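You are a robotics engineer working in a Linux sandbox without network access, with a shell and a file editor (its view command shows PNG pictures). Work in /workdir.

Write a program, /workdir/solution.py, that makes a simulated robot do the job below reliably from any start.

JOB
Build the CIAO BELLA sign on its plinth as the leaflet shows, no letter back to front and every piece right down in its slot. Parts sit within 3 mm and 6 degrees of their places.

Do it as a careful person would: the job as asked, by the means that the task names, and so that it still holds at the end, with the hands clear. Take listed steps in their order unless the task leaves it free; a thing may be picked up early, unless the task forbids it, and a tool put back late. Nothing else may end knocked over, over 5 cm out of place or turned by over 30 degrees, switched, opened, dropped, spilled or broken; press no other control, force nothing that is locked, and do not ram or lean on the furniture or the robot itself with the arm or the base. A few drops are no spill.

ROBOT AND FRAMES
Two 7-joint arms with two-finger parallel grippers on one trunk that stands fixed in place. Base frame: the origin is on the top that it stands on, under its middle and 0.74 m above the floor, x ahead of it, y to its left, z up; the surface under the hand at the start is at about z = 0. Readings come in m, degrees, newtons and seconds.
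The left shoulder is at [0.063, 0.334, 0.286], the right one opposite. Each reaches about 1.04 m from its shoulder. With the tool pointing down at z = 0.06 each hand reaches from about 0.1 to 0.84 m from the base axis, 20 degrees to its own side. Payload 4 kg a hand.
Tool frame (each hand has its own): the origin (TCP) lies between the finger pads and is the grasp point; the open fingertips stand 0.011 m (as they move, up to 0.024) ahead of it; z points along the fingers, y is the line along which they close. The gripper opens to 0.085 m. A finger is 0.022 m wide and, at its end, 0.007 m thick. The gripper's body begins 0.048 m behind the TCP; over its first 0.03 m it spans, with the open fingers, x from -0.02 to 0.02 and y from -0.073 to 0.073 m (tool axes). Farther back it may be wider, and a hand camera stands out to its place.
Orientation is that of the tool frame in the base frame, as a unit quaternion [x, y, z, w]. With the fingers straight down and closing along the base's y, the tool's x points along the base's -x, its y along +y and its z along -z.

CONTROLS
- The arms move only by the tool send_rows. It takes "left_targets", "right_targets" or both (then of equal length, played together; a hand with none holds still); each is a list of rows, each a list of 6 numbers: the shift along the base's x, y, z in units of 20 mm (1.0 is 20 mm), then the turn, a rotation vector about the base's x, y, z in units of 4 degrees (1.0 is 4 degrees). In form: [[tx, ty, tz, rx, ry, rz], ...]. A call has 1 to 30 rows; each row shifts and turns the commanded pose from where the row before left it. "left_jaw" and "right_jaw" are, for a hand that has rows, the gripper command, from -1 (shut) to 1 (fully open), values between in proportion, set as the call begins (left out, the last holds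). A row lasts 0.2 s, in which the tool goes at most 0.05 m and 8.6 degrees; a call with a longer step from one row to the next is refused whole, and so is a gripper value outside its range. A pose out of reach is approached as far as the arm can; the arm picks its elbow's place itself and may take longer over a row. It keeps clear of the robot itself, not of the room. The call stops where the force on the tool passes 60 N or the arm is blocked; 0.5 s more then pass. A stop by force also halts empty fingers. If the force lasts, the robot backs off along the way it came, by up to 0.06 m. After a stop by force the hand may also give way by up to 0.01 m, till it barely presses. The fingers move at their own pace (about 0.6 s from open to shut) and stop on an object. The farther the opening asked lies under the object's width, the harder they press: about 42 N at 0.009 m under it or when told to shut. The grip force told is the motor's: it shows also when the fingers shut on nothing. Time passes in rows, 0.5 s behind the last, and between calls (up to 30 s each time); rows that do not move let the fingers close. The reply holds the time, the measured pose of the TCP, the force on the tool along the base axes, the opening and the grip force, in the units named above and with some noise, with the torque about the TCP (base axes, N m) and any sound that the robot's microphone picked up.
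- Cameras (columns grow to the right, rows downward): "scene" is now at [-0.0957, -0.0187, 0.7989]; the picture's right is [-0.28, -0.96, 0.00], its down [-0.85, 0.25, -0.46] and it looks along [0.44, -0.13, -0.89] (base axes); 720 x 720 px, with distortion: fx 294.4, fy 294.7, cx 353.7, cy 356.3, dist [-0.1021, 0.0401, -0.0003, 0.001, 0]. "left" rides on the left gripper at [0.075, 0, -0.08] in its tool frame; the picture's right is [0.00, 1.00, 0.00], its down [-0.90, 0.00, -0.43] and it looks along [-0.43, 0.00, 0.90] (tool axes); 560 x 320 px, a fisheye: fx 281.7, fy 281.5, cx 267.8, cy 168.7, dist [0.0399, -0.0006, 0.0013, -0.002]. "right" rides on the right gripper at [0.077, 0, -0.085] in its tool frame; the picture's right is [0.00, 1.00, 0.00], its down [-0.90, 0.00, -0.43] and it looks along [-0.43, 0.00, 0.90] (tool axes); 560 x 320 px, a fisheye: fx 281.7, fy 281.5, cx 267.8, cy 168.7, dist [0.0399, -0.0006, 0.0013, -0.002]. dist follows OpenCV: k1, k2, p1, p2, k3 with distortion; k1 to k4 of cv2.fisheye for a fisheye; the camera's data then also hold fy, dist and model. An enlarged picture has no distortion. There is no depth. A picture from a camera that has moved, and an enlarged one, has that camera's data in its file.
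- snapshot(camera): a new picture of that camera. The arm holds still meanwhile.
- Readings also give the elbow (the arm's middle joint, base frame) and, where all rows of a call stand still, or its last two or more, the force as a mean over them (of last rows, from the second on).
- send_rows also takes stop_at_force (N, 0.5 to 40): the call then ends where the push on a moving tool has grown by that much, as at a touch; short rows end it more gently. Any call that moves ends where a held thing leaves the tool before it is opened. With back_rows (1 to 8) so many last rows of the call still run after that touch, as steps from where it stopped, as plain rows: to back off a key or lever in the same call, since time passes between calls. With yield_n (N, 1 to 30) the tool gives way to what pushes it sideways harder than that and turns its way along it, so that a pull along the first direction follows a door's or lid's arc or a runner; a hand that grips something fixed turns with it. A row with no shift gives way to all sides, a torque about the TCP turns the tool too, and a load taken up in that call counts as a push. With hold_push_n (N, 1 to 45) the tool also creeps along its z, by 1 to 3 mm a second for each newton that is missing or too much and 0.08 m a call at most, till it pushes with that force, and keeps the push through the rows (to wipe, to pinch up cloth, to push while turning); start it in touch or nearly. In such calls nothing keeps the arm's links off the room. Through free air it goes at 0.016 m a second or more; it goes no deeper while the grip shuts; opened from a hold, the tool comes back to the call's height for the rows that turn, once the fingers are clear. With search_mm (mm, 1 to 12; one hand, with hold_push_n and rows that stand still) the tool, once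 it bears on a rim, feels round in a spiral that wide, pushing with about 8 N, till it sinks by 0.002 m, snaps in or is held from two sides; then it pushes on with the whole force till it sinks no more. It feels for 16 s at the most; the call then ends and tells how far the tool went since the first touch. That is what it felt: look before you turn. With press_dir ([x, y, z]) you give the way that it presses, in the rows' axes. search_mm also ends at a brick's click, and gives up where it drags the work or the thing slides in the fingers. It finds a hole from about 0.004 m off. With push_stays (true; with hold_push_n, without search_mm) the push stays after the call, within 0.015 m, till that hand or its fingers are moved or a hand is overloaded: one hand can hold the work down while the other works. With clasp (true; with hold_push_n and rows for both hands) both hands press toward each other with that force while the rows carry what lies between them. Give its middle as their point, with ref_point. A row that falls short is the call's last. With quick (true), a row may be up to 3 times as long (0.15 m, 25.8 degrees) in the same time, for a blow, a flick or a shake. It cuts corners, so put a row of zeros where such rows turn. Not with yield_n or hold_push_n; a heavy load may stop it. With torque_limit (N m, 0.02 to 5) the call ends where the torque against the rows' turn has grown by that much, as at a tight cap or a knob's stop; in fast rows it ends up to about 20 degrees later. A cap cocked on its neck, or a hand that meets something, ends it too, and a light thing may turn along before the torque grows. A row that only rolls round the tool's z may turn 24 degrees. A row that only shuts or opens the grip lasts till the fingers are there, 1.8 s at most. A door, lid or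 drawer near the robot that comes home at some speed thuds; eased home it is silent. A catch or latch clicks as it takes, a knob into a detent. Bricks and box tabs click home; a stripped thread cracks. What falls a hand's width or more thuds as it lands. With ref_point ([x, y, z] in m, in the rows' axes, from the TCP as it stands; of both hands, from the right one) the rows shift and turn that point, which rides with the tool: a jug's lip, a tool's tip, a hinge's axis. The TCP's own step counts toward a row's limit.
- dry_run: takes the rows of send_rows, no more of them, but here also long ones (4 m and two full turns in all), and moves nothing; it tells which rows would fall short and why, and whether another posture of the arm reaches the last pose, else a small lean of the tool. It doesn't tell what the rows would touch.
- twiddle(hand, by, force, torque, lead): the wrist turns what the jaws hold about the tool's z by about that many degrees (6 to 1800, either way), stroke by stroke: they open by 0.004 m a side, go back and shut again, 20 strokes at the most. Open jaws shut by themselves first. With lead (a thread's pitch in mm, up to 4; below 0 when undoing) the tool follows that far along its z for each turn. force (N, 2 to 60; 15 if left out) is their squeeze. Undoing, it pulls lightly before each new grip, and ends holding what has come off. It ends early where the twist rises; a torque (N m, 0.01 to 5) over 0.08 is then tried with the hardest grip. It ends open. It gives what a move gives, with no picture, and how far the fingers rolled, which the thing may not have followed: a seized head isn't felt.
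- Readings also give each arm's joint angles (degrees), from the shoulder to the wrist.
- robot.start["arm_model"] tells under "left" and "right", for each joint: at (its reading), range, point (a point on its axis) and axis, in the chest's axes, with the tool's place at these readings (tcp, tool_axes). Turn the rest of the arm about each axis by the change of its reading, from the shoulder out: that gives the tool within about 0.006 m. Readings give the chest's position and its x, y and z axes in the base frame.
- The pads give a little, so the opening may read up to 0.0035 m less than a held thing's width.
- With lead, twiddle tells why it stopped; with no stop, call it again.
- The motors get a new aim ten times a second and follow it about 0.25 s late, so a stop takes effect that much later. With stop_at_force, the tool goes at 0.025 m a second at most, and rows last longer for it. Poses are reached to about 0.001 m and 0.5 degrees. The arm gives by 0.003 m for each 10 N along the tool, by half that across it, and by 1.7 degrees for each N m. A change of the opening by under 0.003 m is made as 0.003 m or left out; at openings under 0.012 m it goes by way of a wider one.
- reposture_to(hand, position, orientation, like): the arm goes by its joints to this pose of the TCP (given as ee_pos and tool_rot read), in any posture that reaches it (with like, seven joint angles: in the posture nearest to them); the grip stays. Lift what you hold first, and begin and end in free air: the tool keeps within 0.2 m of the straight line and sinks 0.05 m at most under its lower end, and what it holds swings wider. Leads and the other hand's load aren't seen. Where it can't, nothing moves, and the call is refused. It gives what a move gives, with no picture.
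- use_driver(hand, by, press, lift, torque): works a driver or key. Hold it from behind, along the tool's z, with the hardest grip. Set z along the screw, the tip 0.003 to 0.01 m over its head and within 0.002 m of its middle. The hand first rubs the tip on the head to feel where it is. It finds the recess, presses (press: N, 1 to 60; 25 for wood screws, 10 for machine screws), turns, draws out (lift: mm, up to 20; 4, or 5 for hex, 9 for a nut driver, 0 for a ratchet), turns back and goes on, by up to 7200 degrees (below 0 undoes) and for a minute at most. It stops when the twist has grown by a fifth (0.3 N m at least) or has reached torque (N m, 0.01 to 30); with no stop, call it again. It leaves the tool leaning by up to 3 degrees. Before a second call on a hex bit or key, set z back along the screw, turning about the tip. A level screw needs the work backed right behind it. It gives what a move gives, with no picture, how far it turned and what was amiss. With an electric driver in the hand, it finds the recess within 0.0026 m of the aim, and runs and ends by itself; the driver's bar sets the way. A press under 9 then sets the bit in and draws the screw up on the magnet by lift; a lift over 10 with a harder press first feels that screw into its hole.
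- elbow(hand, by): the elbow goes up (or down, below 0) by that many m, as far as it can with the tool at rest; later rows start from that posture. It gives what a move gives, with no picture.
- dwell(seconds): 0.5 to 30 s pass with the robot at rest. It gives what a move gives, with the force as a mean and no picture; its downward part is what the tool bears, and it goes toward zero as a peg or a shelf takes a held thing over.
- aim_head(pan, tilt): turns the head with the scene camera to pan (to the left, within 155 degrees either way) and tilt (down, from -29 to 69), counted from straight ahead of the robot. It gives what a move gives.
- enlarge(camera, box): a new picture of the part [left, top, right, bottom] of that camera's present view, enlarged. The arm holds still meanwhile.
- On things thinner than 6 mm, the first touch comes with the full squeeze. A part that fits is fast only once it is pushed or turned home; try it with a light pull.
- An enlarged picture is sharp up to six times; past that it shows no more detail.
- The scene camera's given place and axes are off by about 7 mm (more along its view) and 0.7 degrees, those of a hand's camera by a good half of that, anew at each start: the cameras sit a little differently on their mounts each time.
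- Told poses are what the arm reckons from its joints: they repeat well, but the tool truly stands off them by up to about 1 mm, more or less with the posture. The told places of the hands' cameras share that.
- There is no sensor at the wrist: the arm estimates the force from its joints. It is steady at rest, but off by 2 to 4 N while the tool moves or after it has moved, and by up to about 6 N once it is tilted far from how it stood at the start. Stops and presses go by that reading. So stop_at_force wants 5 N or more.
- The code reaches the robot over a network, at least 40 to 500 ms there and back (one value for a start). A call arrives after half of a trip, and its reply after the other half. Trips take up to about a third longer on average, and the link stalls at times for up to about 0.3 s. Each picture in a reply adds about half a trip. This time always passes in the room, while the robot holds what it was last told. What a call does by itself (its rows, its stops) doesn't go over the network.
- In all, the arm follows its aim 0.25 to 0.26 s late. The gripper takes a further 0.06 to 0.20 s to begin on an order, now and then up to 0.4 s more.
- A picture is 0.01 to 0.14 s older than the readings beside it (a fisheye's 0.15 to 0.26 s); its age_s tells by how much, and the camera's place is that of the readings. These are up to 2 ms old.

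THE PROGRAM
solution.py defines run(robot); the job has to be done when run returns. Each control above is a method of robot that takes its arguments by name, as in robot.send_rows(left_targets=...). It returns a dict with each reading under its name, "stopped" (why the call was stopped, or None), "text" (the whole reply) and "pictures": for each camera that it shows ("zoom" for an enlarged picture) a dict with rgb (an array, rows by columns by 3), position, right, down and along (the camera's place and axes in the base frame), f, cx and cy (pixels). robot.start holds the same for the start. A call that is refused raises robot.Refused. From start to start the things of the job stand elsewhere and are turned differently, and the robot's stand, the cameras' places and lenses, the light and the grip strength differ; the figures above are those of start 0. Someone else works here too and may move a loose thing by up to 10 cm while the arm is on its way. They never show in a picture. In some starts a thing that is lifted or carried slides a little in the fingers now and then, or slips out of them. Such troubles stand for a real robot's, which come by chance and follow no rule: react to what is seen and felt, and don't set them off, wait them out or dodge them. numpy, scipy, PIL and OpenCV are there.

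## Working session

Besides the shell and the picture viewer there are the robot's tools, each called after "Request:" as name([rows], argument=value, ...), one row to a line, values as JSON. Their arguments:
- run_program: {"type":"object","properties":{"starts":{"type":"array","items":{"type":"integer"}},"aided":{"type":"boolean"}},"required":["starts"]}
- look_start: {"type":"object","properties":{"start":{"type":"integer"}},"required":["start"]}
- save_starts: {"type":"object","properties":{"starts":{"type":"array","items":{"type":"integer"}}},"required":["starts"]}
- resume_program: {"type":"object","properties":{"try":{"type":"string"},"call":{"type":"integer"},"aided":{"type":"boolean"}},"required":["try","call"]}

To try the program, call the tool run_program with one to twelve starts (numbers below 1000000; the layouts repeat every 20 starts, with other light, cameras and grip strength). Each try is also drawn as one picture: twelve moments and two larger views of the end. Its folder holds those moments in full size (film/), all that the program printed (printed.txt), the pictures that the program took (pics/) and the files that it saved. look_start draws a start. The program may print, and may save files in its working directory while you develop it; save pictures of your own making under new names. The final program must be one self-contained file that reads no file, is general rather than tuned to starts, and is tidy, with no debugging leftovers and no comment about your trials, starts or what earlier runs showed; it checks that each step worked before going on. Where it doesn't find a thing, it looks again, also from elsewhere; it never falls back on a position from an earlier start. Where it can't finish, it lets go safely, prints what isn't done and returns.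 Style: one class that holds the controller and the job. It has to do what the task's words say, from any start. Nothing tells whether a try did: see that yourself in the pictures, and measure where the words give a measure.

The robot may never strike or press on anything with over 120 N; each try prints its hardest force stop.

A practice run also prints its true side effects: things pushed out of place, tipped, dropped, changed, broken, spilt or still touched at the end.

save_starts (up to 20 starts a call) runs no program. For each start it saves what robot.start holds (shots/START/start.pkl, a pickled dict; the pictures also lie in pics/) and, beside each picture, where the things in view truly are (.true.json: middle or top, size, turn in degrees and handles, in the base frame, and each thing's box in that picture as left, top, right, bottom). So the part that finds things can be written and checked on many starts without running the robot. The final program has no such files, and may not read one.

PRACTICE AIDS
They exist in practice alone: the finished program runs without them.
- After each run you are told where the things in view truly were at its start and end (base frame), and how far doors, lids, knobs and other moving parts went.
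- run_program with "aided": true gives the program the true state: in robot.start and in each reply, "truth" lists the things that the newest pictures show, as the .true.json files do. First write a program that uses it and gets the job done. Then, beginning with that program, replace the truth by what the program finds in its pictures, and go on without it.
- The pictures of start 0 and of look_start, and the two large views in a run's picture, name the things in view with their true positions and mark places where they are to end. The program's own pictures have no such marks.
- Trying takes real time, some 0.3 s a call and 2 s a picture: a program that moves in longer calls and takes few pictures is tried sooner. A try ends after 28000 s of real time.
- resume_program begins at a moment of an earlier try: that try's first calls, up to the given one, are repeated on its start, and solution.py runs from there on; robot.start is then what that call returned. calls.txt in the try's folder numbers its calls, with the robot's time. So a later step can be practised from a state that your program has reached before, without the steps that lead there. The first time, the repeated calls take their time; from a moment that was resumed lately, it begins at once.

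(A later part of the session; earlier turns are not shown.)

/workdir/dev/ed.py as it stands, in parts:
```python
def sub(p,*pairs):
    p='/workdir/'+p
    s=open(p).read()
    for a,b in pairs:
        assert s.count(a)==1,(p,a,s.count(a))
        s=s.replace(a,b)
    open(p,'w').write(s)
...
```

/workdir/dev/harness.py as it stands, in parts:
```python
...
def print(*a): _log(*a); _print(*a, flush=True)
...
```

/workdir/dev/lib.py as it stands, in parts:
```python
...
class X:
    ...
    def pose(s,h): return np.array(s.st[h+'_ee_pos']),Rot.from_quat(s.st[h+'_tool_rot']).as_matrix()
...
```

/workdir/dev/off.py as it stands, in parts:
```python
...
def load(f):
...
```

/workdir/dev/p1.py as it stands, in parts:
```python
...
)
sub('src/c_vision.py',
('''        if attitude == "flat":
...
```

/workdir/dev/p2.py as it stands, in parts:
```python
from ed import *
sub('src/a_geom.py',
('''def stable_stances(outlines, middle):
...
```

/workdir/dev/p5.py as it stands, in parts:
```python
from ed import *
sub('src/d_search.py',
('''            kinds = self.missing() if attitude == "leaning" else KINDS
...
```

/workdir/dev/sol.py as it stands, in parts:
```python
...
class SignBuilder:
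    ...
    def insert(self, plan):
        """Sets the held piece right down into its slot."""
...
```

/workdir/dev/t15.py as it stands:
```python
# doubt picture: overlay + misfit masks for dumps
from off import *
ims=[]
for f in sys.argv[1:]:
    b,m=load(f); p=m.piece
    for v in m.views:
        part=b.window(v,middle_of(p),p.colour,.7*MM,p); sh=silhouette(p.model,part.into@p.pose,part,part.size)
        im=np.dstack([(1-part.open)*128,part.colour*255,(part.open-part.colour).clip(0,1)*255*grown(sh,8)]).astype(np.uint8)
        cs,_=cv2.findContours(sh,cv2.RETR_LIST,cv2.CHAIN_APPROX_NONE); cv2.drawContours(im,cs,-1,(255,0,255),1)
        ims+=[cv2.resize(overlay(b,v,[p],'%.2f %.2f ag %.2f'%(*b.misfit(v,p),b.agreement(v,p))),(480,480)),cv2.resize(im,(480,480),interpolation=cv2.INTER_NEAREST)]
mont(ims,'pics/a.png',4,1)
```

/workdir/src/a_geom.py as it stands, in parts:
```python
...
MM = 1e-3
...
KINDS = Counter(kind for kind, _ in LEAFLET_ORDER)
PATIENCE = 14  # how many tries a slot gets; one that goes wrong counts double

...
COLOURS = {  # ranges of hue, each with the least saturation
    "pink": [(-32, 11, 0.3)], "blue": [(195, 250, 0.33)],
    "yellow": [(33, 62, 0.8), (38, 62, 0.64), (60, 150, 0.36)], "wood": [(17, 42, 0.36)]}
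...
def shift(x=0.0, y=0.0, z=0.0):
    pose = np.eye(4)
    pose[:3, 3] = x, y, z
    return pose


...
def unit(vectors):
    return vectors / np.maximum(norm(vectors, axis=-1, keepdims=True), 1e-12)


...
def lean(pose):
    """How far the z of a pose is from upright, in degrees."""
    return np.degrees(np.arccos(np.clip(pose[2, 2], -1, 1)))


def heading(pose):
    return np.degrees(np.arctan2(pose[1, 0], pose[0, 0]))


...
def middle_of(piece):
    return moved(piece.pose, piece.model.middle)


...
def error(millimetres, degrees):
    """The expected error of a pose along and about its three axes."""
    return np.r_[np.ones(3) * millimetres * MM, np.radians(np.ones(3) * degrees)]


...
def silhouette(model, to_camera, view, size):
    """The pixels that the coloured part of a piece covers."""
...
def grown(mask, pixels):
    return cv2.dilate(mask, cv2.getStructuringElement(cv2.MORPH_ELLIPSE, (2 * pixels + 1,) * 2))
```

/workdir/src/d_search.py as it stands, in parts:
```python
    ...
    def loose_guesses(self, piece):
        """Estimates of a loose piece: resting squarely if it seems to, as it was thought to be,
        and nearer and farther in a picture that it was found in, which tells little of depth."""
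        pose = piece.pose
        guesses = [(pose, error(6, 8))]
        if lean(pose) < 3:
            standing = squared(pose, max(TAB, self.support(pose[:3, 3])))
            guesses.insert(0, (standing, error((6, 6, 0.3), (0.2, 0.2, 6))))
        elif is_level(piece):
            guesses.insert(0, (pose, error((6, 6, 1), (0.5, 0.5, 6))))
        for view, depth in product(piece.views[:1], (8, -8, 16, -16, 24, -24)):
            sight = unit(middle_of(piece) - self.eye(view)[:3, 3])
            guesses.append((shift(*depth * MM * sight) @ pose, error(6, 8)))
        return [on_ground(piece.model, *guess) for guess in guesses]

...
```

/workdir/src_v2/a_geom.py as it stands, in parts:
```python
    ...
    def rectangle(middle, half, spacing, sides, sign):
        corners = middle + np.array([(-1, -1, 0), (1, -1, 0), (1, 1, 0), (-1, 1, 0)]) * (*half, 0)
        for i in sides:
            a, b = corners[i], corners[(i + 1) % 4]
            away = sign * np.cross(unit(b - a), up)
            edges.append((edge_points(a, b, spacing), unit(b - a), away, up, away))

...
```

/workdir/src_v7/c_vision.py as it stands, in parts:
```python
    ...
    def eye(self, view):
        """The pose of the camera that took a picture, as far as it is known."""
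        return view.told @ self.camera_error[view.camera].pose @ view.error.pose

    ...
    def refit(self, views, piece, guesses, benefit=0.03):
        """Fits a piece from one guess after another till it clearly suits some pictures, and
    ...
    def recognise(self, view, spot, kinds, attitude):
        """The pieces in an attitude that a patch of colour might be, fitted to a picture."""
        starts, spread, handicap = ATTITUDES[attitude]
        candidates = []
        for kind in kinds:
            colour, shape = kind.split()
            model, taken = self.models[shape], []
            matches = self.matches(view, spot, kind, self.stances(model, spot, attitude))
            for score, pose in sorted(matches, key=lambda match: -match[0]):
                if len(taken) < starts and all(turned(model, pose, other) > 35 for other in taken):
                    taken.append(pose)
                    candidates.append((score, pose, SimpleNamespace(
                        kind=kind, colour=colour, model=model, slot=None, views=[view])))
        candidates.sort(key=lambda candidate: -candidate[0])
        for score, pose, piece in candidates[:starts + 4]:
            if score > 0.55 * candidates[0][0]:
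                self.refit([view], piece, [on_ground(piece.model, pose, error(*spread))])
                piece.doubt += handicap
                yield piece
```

View /workdir/pics/a.png

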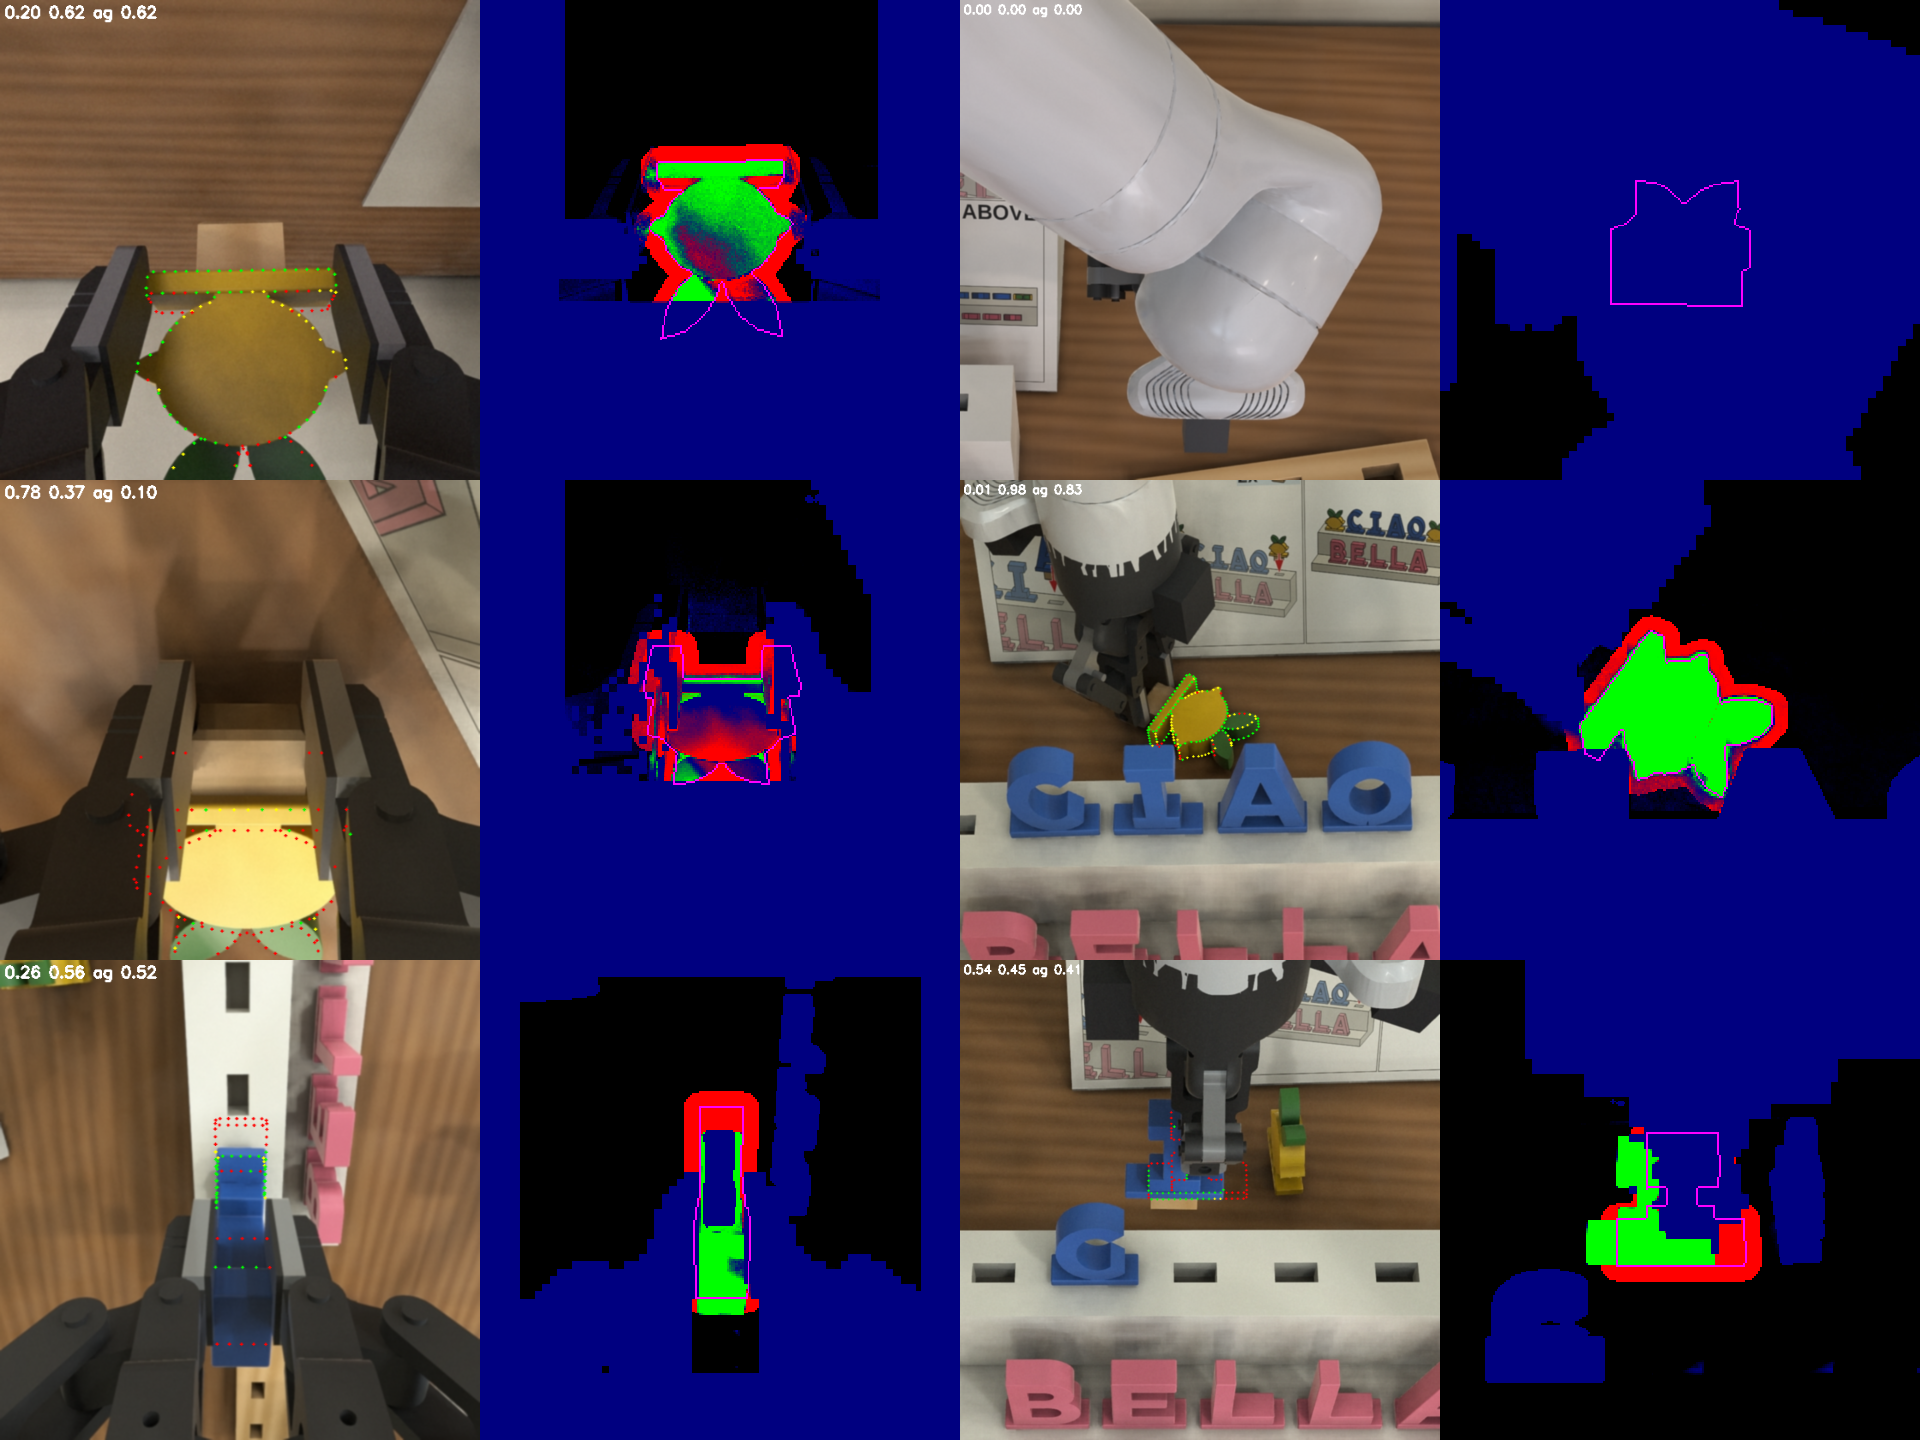

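```bash
cd /workdir; grep -B16 "^\[466 .*APPROACH" runs/026_start87/log.txt | cut -c1-200;  python dev/t15.py runs/026_start87/dbg/185_loose.pkl runs/026_start87/dbg/18[2-4]*ident*.pkl 2>&1 | tail -1; ls runs/026_start87/dbg | sed -n 178,186p
```

```text
[435 842s]   held d0.09 slid [-0.1  0.1  0.4] [ 0.  -0.2 -0.1] in slot (1.1 -0.7 45.7 h-0.1 l0.6) plinth moved [-0.1  0.  -0.3] agree [0.78 0.9 ]
[437 847s]   follow 6 STOP off [0.5 0.2 3.6] F [-0.2, 0.0, 0.6] w 0.0161 42.6 2.1s
[438 848s]   follow [0, 0, -1] 10  off [ 0.   0.5 -0.4] F [-1.2, -0.3, 9.9] w 0.0161 43.0 1.2s
[443 861s] reposture right True [  36.  -24.   74.  100.   23.   88. -129.] -> [ -65.    0.    0.   98.    0.   82. -100.]
[445 861s] survey (490.0 -162.0 0.0 h-88.0 l0.0) 0.78
[445 861s]   check A0.16 B0.09 C0.12 E0.12 L0.11 L0.10
[448 870s] APPROACH True blue I (223.1 -353.7 18.2 h93.2 l0.1) d0.08 s0.98 right lean 32 w16 cost 3.9 ('high', 2) [-45.  18.   4. 138. -25.  53. -17.]
[449 870s]   loose blue I (221.4 -352.0 22.0 h93.0 l0.1) d0.07 s0.99 moved [1.8 1.5 3.7]
[452 876s]   follow  off [-0.1  0.3  0.3] F [0.6, 0.2, -0.4] w 0.0161 43.0 1.6s
[455 879s] DROP blue I (225.5 -332.4 122.7 h93.2 l1.4)
[457 881s]   forget blue I (249.4 -217.4 148.4 h92.1 l6.8) d0.07 s0.99
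[457 881s] Setback: the blue I slipped out of the fingers.
[461 884s] survey (490.0 -162.0 0.0 h-88.0 l0.0) 0.78
[462 884s] TRUTH blue i letter [0.224, -0.333, 0.062] -88.0
[463 884s]   + scene 1 blue I (230.0 -338.6 24.6 h92.4 l0.1) d0.07 s0.98  riv blue A 0.43 blue O 0.45
[463 884s]   check A0.15 B0.09 C0.12 E0.12 L0.11 L0.10
[466 898s] APPROACH True blue I (230.0 -338.6 24.6 h92.4 l0.1) d0.07 s0.98 left lean 0 w16 cost 1.9 ('high', 2) [ 69.  66. -29.  30.  26.  88.   4.]
FileNotFoundError: [Errno 2] No such file or directory: 'runs/026_start87/dbg/18[2-4]*ident*.pkl'
178_look445.pkl
179_look449.pkl
180_loose.pkl
181_look460.pkl
182_look461.pkl
183_look463.pkl
184_look467.pkl
185_loose.pkl
186_look475.pkl
```

```bash
cd /workdir; python - <<'E'
import sys; sys.path.insert(0,'dev')
from ed import *
sub('src/a_geom.py',('PATIENCE = 14','PATIENCE = 20'))
sub('src/c_vision.py',('''                        kind=kind, colour=colour, model=model, slot=None, views=[view])))
''','''                        kind=kind, colour=colour, model=model, slot=None,
                        seen_from=self.eye(view)[:3, 3])))
'''))
sub('src/d_search.py',('''        and nearer and farther in a picture that it was found in, which tells little of depth."""''','''        and nearer and farther in the picture that it was found in, which tells little of depth."""'''),
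('''        for view, depth in product(piece.views[:1], (8, -8, 16, -16, 24, -24)):
            sight = unit(middle_of(piece) - self.eye(view)[:3, 3])
            guesses.append((shift(*depth * MM * sight) @ pose, error(6, 8)))
''','''        nearer = unit(piece.seen_from - middle_of(piece))
        guesses += [(shift(*depth * MM * nearer) @ pose, error(6, 8))
                    for depth in (8, -8, 16, -16, 24, -24)]
'''))
E
grep -n "\.views" src/*.py; awk 'length>100{print FILENAME": "FNR}' src/*.py; ./build.sh; cd dev; cat > t34.py <<'E'
from off import *
import glob,re,off
cache={}; _b=off.builder
def builder(n):
    if 'b' not in cache: cache['b']=_b(n)
    return cache['b']
off.builder=builder
b,m=load('/workdir/runs/026_start87/dbg/185_loose.pkl'); p=m.piece; p.pose=m.old; p.seen_from=np.array(b.lens['scene']['position'])
b.refit(m.views,p,b.loose_guesses(p),.1); print(p.pose[:3,3],heading(p.pose),lean(p.pose),p.doubt)
I={'pink':[],'blue':[]};O=[]
for f in sorted(glob.glob('/workdir/runs/02[5-7]*/dbg/*_held.pkl'))[::3]:
    b,m=load(f); p=m.piece
    if p.colour=='yellow' or p.doubt>.25: continue
    for v in m.views:
        size=len(v.rgb); sh=silhouette(p.model,inv(b.eye(v))@p.pose,v,size); hsv=cv2.cvtColor(v.rgb,cv2.COLOR_RGB2HSV)
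        ins=(1-grown(1-sh,4)>0)&(hsv[...,2]>30)&(hsv[...,1]>.12)
        X=hsv[ins]; I[p.colour].append(X[::max(1,len(X)//800)])
        X=hsv[(grown(sh,8)==0)&(hsv[...,2]>30)]; O.append(X[::len(X)//1500])
def H(X,c):
    h=np.histogram2d(X[:,1],(X[:,0]-c+180)%360-180,bins=[100,100],range=[[0,1.0001],[-50,50]])[0]; return np.log1p(h)/np.log1p(h.max())
ims=[]
for col,c in(('pink',0),('blue',220)):
    im=np.dstack([H(np.vstack(O),c),H(np.vstack(I[col]),c),np.zeros((100,100))])[::-1]
    im=cv2.resize((im*255).astype(np.uint8),(700,700),interpolation=cv2.INTER_NEAREST)
    lo,hi,s=COLOURS[col][0]; cv2.rectangle(im,(int((lo-c+50)*7),0),(int((hi-c+50)*7),int((1-s)*700)),(0,0,255)); ims.append(im)
cv2.imwrite('../pics/a.png',np.hstack(ims))
E
timeout 560 python t34.py
```

```text
src/d_search.py:95:        best.views = [] if best.sure and square else views
src/d_search.py:106:        views = [view, *piece.views[:2]]
src/d_search.py:166:                               piece.views if piece else ())
src/f_job.py:8:        self.refit([view, *piece.views], piece, self.loose_guesses(piece), 0.1)
src/f_job.py:9:        piece.views = []
[ 0.224 -0.332  0.034] 91.99512709601595 0.8771949082198653 0.1593285330335758
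```

View /workdir/pics/a.png

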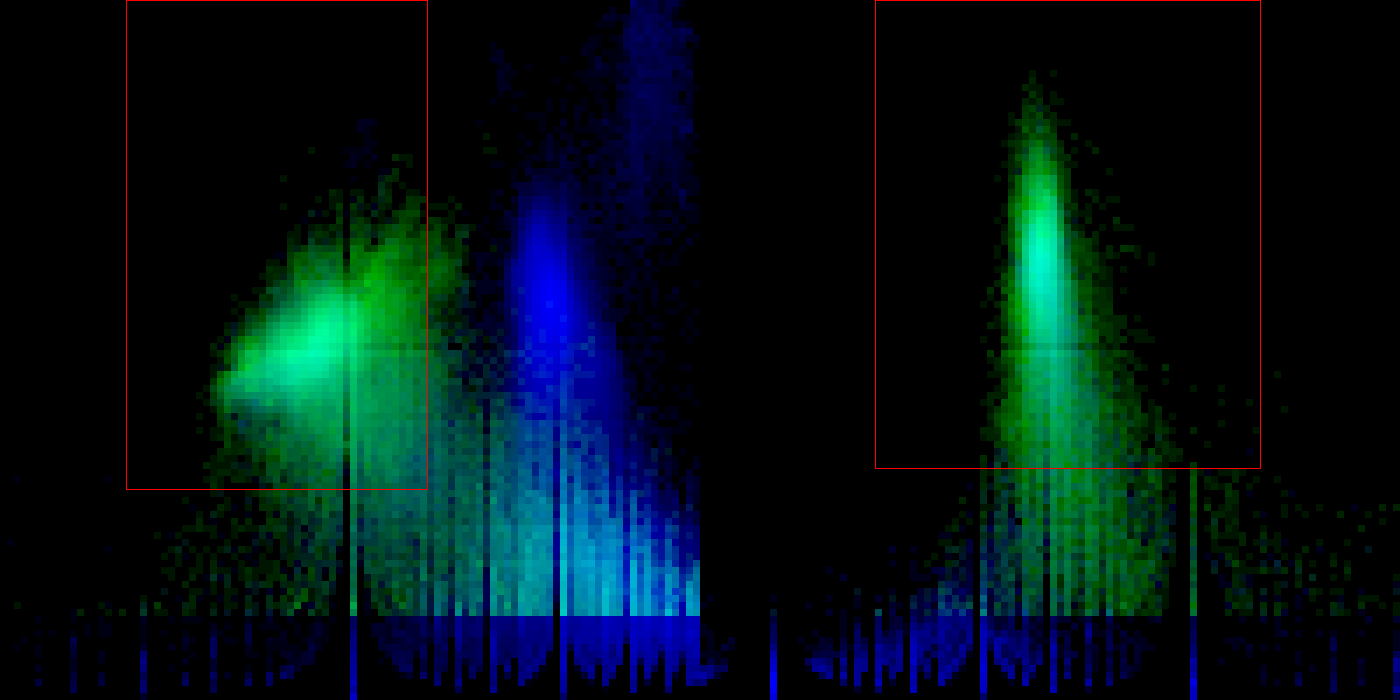

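```bash
cd /workdir && cat build.sh && ls && wc -l src/*.py && awk 'length>100' src/*.py | head
```

```text
#!/bin/bash
# build.sh          -> solution.py (final) and dev/sol.py
# build.sh dev [f]  -> solution.py with the harness (and an experiment file) appended
cd /workdir
cat src/[a-z]_*.py > dev/sol.py
if [ "$1" = dev ]; then cat dev/sol.py dev/harness.py $2 > solution.py; elif [ "$1" = final ]; then cp dev/sol.py solution.py; fi
build.sh
dbg
dev
kin.py
lay.py
mont.py
pics
runs
shots
solution.py
src
src_v1
src_v2
src_v3
src_v4
src_v5
src_v6
src_v7
start0
   713 src/a_geom.py
   273 src/b_motion.py
   382 src/c_vision.py
   296 src/d_search.py
   197 src/e_plan.py
   274 src/f_job.py
  2135 total
```

```bash
cd /workdir && rm -rf src_v8 && cp -r src src_v8 && ./build.sh final && python - <<'E'
import ast,re
src=open('solution.py').read()
t=ast.parse(src)
names=set()
for n in t.body:
    if isinstance(n,ast.Import):
        for a in n.names: names.add((a.asname or a.name).split('.')[0])
    elif isinstance(n,ast.ImportFrom):
        for a in n.names: names.add(a.asname or a.name)
    elif isinstance(n,ast.Assign):
        for x in n.targets:
            for y in ast.walk(x):
                if isinstance(y,ast.Name): names.add(y.id)
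    elif isinstance(n,(ast.FunctionDef,ast.ClassDef)):
        names.add(n.name)
        if isinstance(n,ast.ClassDef):
            print('class',n.name)
            for m in n.body:
                if isinstance(m,ast.FunctionDef): names.add(m.name)
for n in sorted(names):
    c=len(re.findall(r'\b'+n+r'\b',src))
    if c<2: print('unused',n)
print(len(src.splitlines()))
E
grep -n "open(\|pickle\|truth\|print(" solution.py
```

```text
class SignBuilder
unused __init__
2135
2103:            print(f"Setback: {trouble}.")
2131:        print(f"Not done: {', '.join(undone)}." if undone else "The sign is built.")
```

```bash
cd /workdir && sed -n 1,330p solution.py
```

```text
"""Builds the CIAO BELLA sign: each piece is found by its shape and set in its slot.

Poses are 4 x 4 matrices in metres. The frame of a piece, and that of the plinth, has x along
the reading direction, y to the back and z up; a piece's origin is the underside of its foot.
"""
from collections import Counter
from contextlib import suppress
from functools import partial
from itertools import islice, pairwise, product, takewhile
from types import SimpleNamespace

import cv2
import numpy as np
from numpy.linalg import inv, norm
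from scipy.linalg import block_diag
from scipy.ndimage import gaussian_filter1d
from scipy.spatial.transform import Rotation

MM = 1e-3
HANDS = ("left", "right")
IDENTITY = np.eye(4)
NO_POINTS = np.empty((0, 3))

# The leaflet's steps in their order, as (piece, (step of the plinth, slot from the left)).
LEAFLET_ORDER = (
    ("pink B", ("low", 0)), ("pink E", ("low", 1)),
    ("pink L", ("low", 2)), ("pink L", ("low", 3)), ("pink A", ("low", 4)),
    ("blue C", ("high", 1)), ("blue I", ("high", 2)),
    ("blue A", ("high", 3)), ("blue O", ("high", 4)),
    ("yellow lemon", ("high", 0)), ("yellow lemon", ("high", 5)),
)
KINDS = Counter(kind for kind, _ in LEAFLET_ORDER)
PATIENCE = 20  # how many tries a slot gets; one that goes wrong counts double

# Sizes of the kit.
PLINTH_HALF = (0.185, 0.057)
RISER_Y = 0.001
STEPS = {"low": (5, -0.033, 0.026), "high": (6, 0.029, 0.092)}  # slots, their y, their z
SLOT_PITCH = 0.058
SLOT_HALF = (0.0122, 0.0062)
TAB = 0.016
THICKNESS = 0.016
FOOT = (0.05, 0.018, 0.006)
HOLDER_HALF, HOLDER_TOP = (0.105, 0.06), 0.022
LEAFLET_HALF, LEAFLET_LENGTH, LEAFLET_LEAN = 0.21, 0.297, 27

# Vision.
HEAD_TILT, HEAD_PANS = 65, (0, 15, -15)
COLOURS = {  # ranges of hue, each with the least saturation
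    "pink": [(-32, 11, 0.3)], "blue": [(195, 250, 0.33)],
    "yellow": [(33, 62, 0.8), (38, 62, 0.64), (60, 150, 0.36)], "wood": [(17, 42, 0.36)]}
PIECE_COLOURS = ("pink", "blue", "yellow")
CLEAR_DOUBT, SURE_DOUBT, LOST_DOUBT = 0.17, 0.35, 0.65  # how much pictures speak against a piece
FAIR_AGREEMENT = 0.62  # the share of the plinth's edges that a picture has to bear out
DARK = (12, 24)  # the brightness from which a colour begins to show, and shows fully
DIM = (24, 44)  # the same for the lack of a colour, which a deep shadow may only feign
RELIEF_CELL = 0.00025
ATTITUDES = {  # first guesses for each shape, their error (mm, degrees), and a doubt on top
    "upright": (3, ((10, 10, 3), (0.3, 0.3, 15)), 0.0),
    "fallen": (4, ((10, 10, 1.5), (1, 1, 15)), 0.01),
    "leaning": (8, (15, 15), 0.06)}

# The hand and the arm.
PINCH = 0.012  # from the TCP to the part of the pads that holds a piece
PAD_HALF = 0.011
APPROACH = 0.06  # how far over its grasp a hand stops to look
ARRIVAL, HOVER = 0.096, 0.046  # the same for a piece over its place
SPARE, TIGHT_SPARE = 0.013, 0.006  # how much wider than a piece the fingers open
FULL_OPENING = 0.085
TOOL_LEAN = 60  # how far from straight down the fingers may point to take or leave a piece
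TOUCHES = (  # the tilt and roll of the fingertips on a piece, and how far aside they are
    (0, 0, 0), (0, 0, 0.003), (0, 0, 0.007), (25, 0, 0), (25, 0, 0.007), (50, 0, 0), (45, 90, 0))
DETOUR_COST = 5.0  # the least that a plan by way of the table costs
LINK_RADIUS = 0.048
JOINT_LOW = np.array([-150, -60, -1, 14, -150, 12, -160])
JOINT_HIGH = np.array([150, 100, 1, 143, 150, 113, 160])


def require(condition, trouble):
    if not condition:
        raise RuntimeError(trouble)


# Poses.

def shift(x=0.0, y=0.0, z=0.0):
    pose = np.eye(4)
    pose[:3, 3] = x, y, z
    return pose


def turn(axis, degrees):
    i, j = {"x": (1, 2), "y": (2, 0), "z": (0, 1)}[axis]
    cos, sin = np.cos(np.radians(degrees)), np.sin(np.radians(degrees))
    pose = np.eye(4)
    pose[i, i], pose[i, j], pose[j, i], pose[j, j] = cos, -sin, sin, cos
    return pose


def frame(origin, rotation):
    pose = shift(*origin)
    pose[:3, :3] = rotation
    return pose


def from_twist(twist):
    return frame(twist[:3], Rotation.from_rotvec(twist[3:]).as_matrix())


def to_twist(pose):
    return np.r_[pose[:3, 3], Rotation.from_matrix(pose[:3, :3]).as_rotvec()]


def apart(a, b):
    """The distance (m) and the angle (degrees) between two poses."""
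    twist = to_twist(inv(a) @ b)
    return norm(twist[:3]), np.degrees(norm(twist[3:]))


def blend(a, b, share):
    return a @ from_twist(share * to_twist(inv(a) @ b))


def line(start, end, stride=0.04):
    """Poses on the straight way to an end, each no more than a row from the last."""
    distance, angle = apart(start, end)
    count = int(max(distance / stride, angle / 8)) + 1
    return [blend(start, end, share) for share in np.arange(1, count + 1) / count]


def way_out(pose, height, distance, shoulder):
    """Poses from one up to a height, and on by a distance toward where an arm moves freely."""
    path = [pose]
    if pose[2, 3] < height:
        path += line(pose, shift(z=height - pose[2, 3]) @ pose)
    point = path[-1][:3, 3]
    toward = np.clip(point - shoulder, (0.3, -0.35, 0), (0.45, 0.35, 1)) + shoulder - point
    if distance and norm(toward) > 0.02:
        path += line(path[-1], shift(*min(distance, norm(toward)) * unit(toward)) @ path[-1])
    return path


def to_rows(path):
    """The rows of send_rows that lead from the first pose of a path through the others."""
    turns = Rotation.from_matrix([b[:3, :3] @ a[:3, :3].T for a, b in pairwise(path)])
    return np.hstack([np.diff([pose[:3, 3] for pose in path], axis=0) / 0.02,
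                      turns.as_rotvec(degrees=True) / 4]).tolist()


def moved(pose, points):
    return np.asarray(points) @ pose[:3, :3].T + pose[:3, 3]


def unit(vectors):
    return vectors / np.maximum(norm(vectors, axis=-1, keepdims=True), 1e-12)


def dot(a, b):
    return np.sum(a * b, axis=-1)


def ramp(values, zero, one):
    return np.clip((values - zero) / (one - zero), 0, 1)


def lean(pose):
    """How far the z of a pose is from upright, in degrees."""
    return np.degrees(np.arccos(np.clip(pose[2, 2], -1, 1)))


def heading(pose):
    return np.degrees(np.arctan2(pose[1, 0], pose[0, 0]))


def squared(pose, height=0.0):
    """A pose set exactly upright at a height."""
    return shift(*pose[:2, 3], height) @ turn("z", heading(pose))


def backed(tool, distance):
    """A tool pose drawn up as steeply as it can be without shifting the fingers sideways."""
    return shift(*distance * unit((0, 0, 1) - tool[2, 1] * tool[:3, 1])) @ tool


def ball(centre, radius):
    return centre + radius * unit(np.array(list(product((-1, 0, 1), repeat=3))))


def spread_out(points, gap):
    """The points that keep a gap from all those before them."""
    taken = []
    for point in points:
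        if all(norm(point - other) > gap for other in taken):
            taken.append(point)
            yield point


def subset(table, keep):
    return SimpleNamespace(**{name: rows[keep] for name, rows in vars(table).items()})


# Solids are boxes with rounded edges: (pose, half sizes, radius).

def box(pose, low, high):
    low, high = np.array(low), np.array(high)
    return pose @ shift(*(low + high) / 2), (high - low) / 2, 0.0


def rod(a, b, radius):
    a, b = np.array(a, float), np.array(b, float)
    rotation = Rotation.align_vectors([b - a], [[0, 0, 1]])[0].as_matrix()
    return frame((a + b) / 2, rotation), np.array([0, 0, norm(b - a) / 2]), radius


def placed(pose, solids):
    return [(pose @ own, half, radius) for own, half, radius in solids]


def stacked(solids):
    poses, halves, radii = (np.array(part) for part in zip(*solids))
    return SimpleNamespace(into=inv(poses), half=halves, radius=radii)


def within(stack, points):
    """The points in the frame of each solid of a stack, as solids by axes by points."""
    return stack.into[:, :3, :3] @ points.T + stack.into[:, :3, 3:]


def distances(stack, points):
    """How far each point is from each solid, below zero inside."""
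    beyond = np.abs(within(stack, points)) - stack.half[..., None]
    outside = np.sqrt(np.sum(np.maximum(beyond, 0) ** 2, axis=1))
    return outside + np.minimum(beyond.max(axis=1), 0) - stack.radius[:, None]


def least_gap(stack, points):
    """The least distance of points from solids, told up to 0.03 m."""
    middle = points.mean(axis=0)
    near = distances(stack, middle[None])[:, 0] < norm(points - middle, axis=1).max() + 0.03
    return distances(subset(stack, near), points).min(initial=0.03)


def hidden(solids, points, eye):
    """Which points have a solid between themselves and the eye."""
    stack = stacked(solids)
    start = within(stack, points)
    ray = within(stack, eye[None]) - start + 1e-12
    half = (stack.half + stack.radius[:, None])[..., None]
    a, b = (-half - start) / ray, (half - start) / ray
    enter, leave = np.minimum(a, b).max(axis=1), np.maximum(a, b).min(axis=1)
    return ((enter < leave) & (leave > 0) & (enter < 1)).any(axis=0)


def skin(solids, spacing):
    """Points on the faces of boxes."""
    points = []
    for pose, half, _ in solids:
        axes = [np.linspace(-1, 1, int(np.ceil(2 * h / spacing)) + 1) for h in half]
        grid = np.array(list(product(*axes)))
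        points.append(moved(pose, grid[np.abs(grid).max(axis=1) == 1] * half))
    return np.vstack(points)


# The gripper and its grasps.

def fingertip(opening):
    """How far the fingertips stand ahead of the TCP."""
    return np.sqrt(0.057 ** 2 - (opening / 2 - 0.005) ** 2) - 0.032


def finger_solids(opening):
    """Both fingers with their linkage, in the tool frame."""
    pad, tip = opening / 2, fingertip(opening)
    hinge, knuckle = (pad + 0.0075, tip - 0.044), (pad + 0.0255, tip - 0.051)
    links = ((hinge, (0.0127, -0.076), 0.02), (hinge, knuckle, 0.0135),
             (knuckle, (0.06, -0.061 - 0.3 * opening), 0.0135))
    finger = [box(IDENTITY, (-PAD_HALF, pad, tip - 0.0375), (PAD_HALF, pad + 0.007, tip)),
              box(IDENTITY, (-0.008, pad + 0.007, tip - 0.042), (0.008, pad + 0.0125, tip - 0.006))]
    for (y0, z0), (y1, z1), width in links:
        along = shift(0, y0, z0) @ turn("x", np.degrees(np.arctan2(z1 - z0, y1 - y0)))
        length = np.hypot(y1 - y0, z1 - z0)
        finger.append(box(along, (-width, -0.005, -0.006), (width, length + 0.005, 0.006)))
    return finger + placed(turn("z", 180), finger)


def hand_solids(opening):
    """The gripper in the tool frame; its last five solids are the wrist and the cameras."""
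    return finger_solids(opening) + [
        box(IDENTITY, (-0.015, -0.02, -0.065), (0.015, 0.02, -0.047)),
        box(IDENTITY, (-0.015, -0.04, -0.1), (0.015, 0.04, -0.065)),
        box(IDENTITY, (-0.036, -0.036, -0.17), (0.036, 0.036, -0.095)),
        box(IDENTITY, (-0.053, -0.016, -0.12), (-0.03, 0.016, -0.08)),
        box(IDENTITY, (0.036, -0.045, -0.167), (0.077, 0.045, -0.127)),
        box(IDENTITY, (0.036, -0.008, -0.122), (0.07, 0.008, -0.1)),
        box(shift(0.081, 0, -0.098) @ turn("y", -25), (-0.014, -0.016, -0.013),
            (0.014, 0.016, 0.011)),
    ]


def both_ways(pose, width, cost):
    """The two grasps at a tool pose in a piece's frame, with the camera on either side."""
    return [SimpleNamespace(pose=pose @ turn("z", flip), width=width, cost=cost)
            for flip in (0, 180)]


def face_grasps(pinch):
    """Grasps of the two faces of a piece from above: those that suit a slot."""
    for tilt in (0, 12, -12, 22, -22, 32, -32, 42, -42, 52, -52):
        pose = shift(*pinch) @ turn("y", tilt) @ turn("x", 180) @ shift(z=-PINCH)
        yield from both_ways(pose, THICKNESS, abs(tilt) / (30 if tilt > 0 else 20))


def foot_grasps():
    """Grasps of a foot by its ends or its faces, with which a fallen piece can be righted."""
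    length, thickness, height = FOOT
    for side, tilt in product((-1, 1), (35, 45, 55)):
        corner = shift(0, -side * 0.004, height) @ turn("x", 180 - side * tilt)
        pose = corner @ shift(0, -side * PAD_HALF, -fingertip(length)) @ turn("z", 90)
        yield from both_ways(pose, length, 2 + abs(tilt - 45) / 30)
    for end, tilt in product((-1, 1), (40, 55, 90, 135, 180)):
        pose = shift(end * 0.013, 0, 0.007) @ turn("y", end * tilt) @ turn("x", 180)
        yield from both_ways(pose @ shift(z=-PINCH), thickness, 2.5)


def rim_pinches(rim):
    """Where the rim of a piece has two opposite spots for the pads: a pose between them with its
    x along the line of closing, the width, a cost, and the rim in the frame of that pose."""
    for angle in range(0, 180, 15):
        along, _, aside = moved(turn("y", -angle), rim).T
        for offset in np.arange(aside.min() - 0.007, aside.max() + 0.008, 0.005):
```

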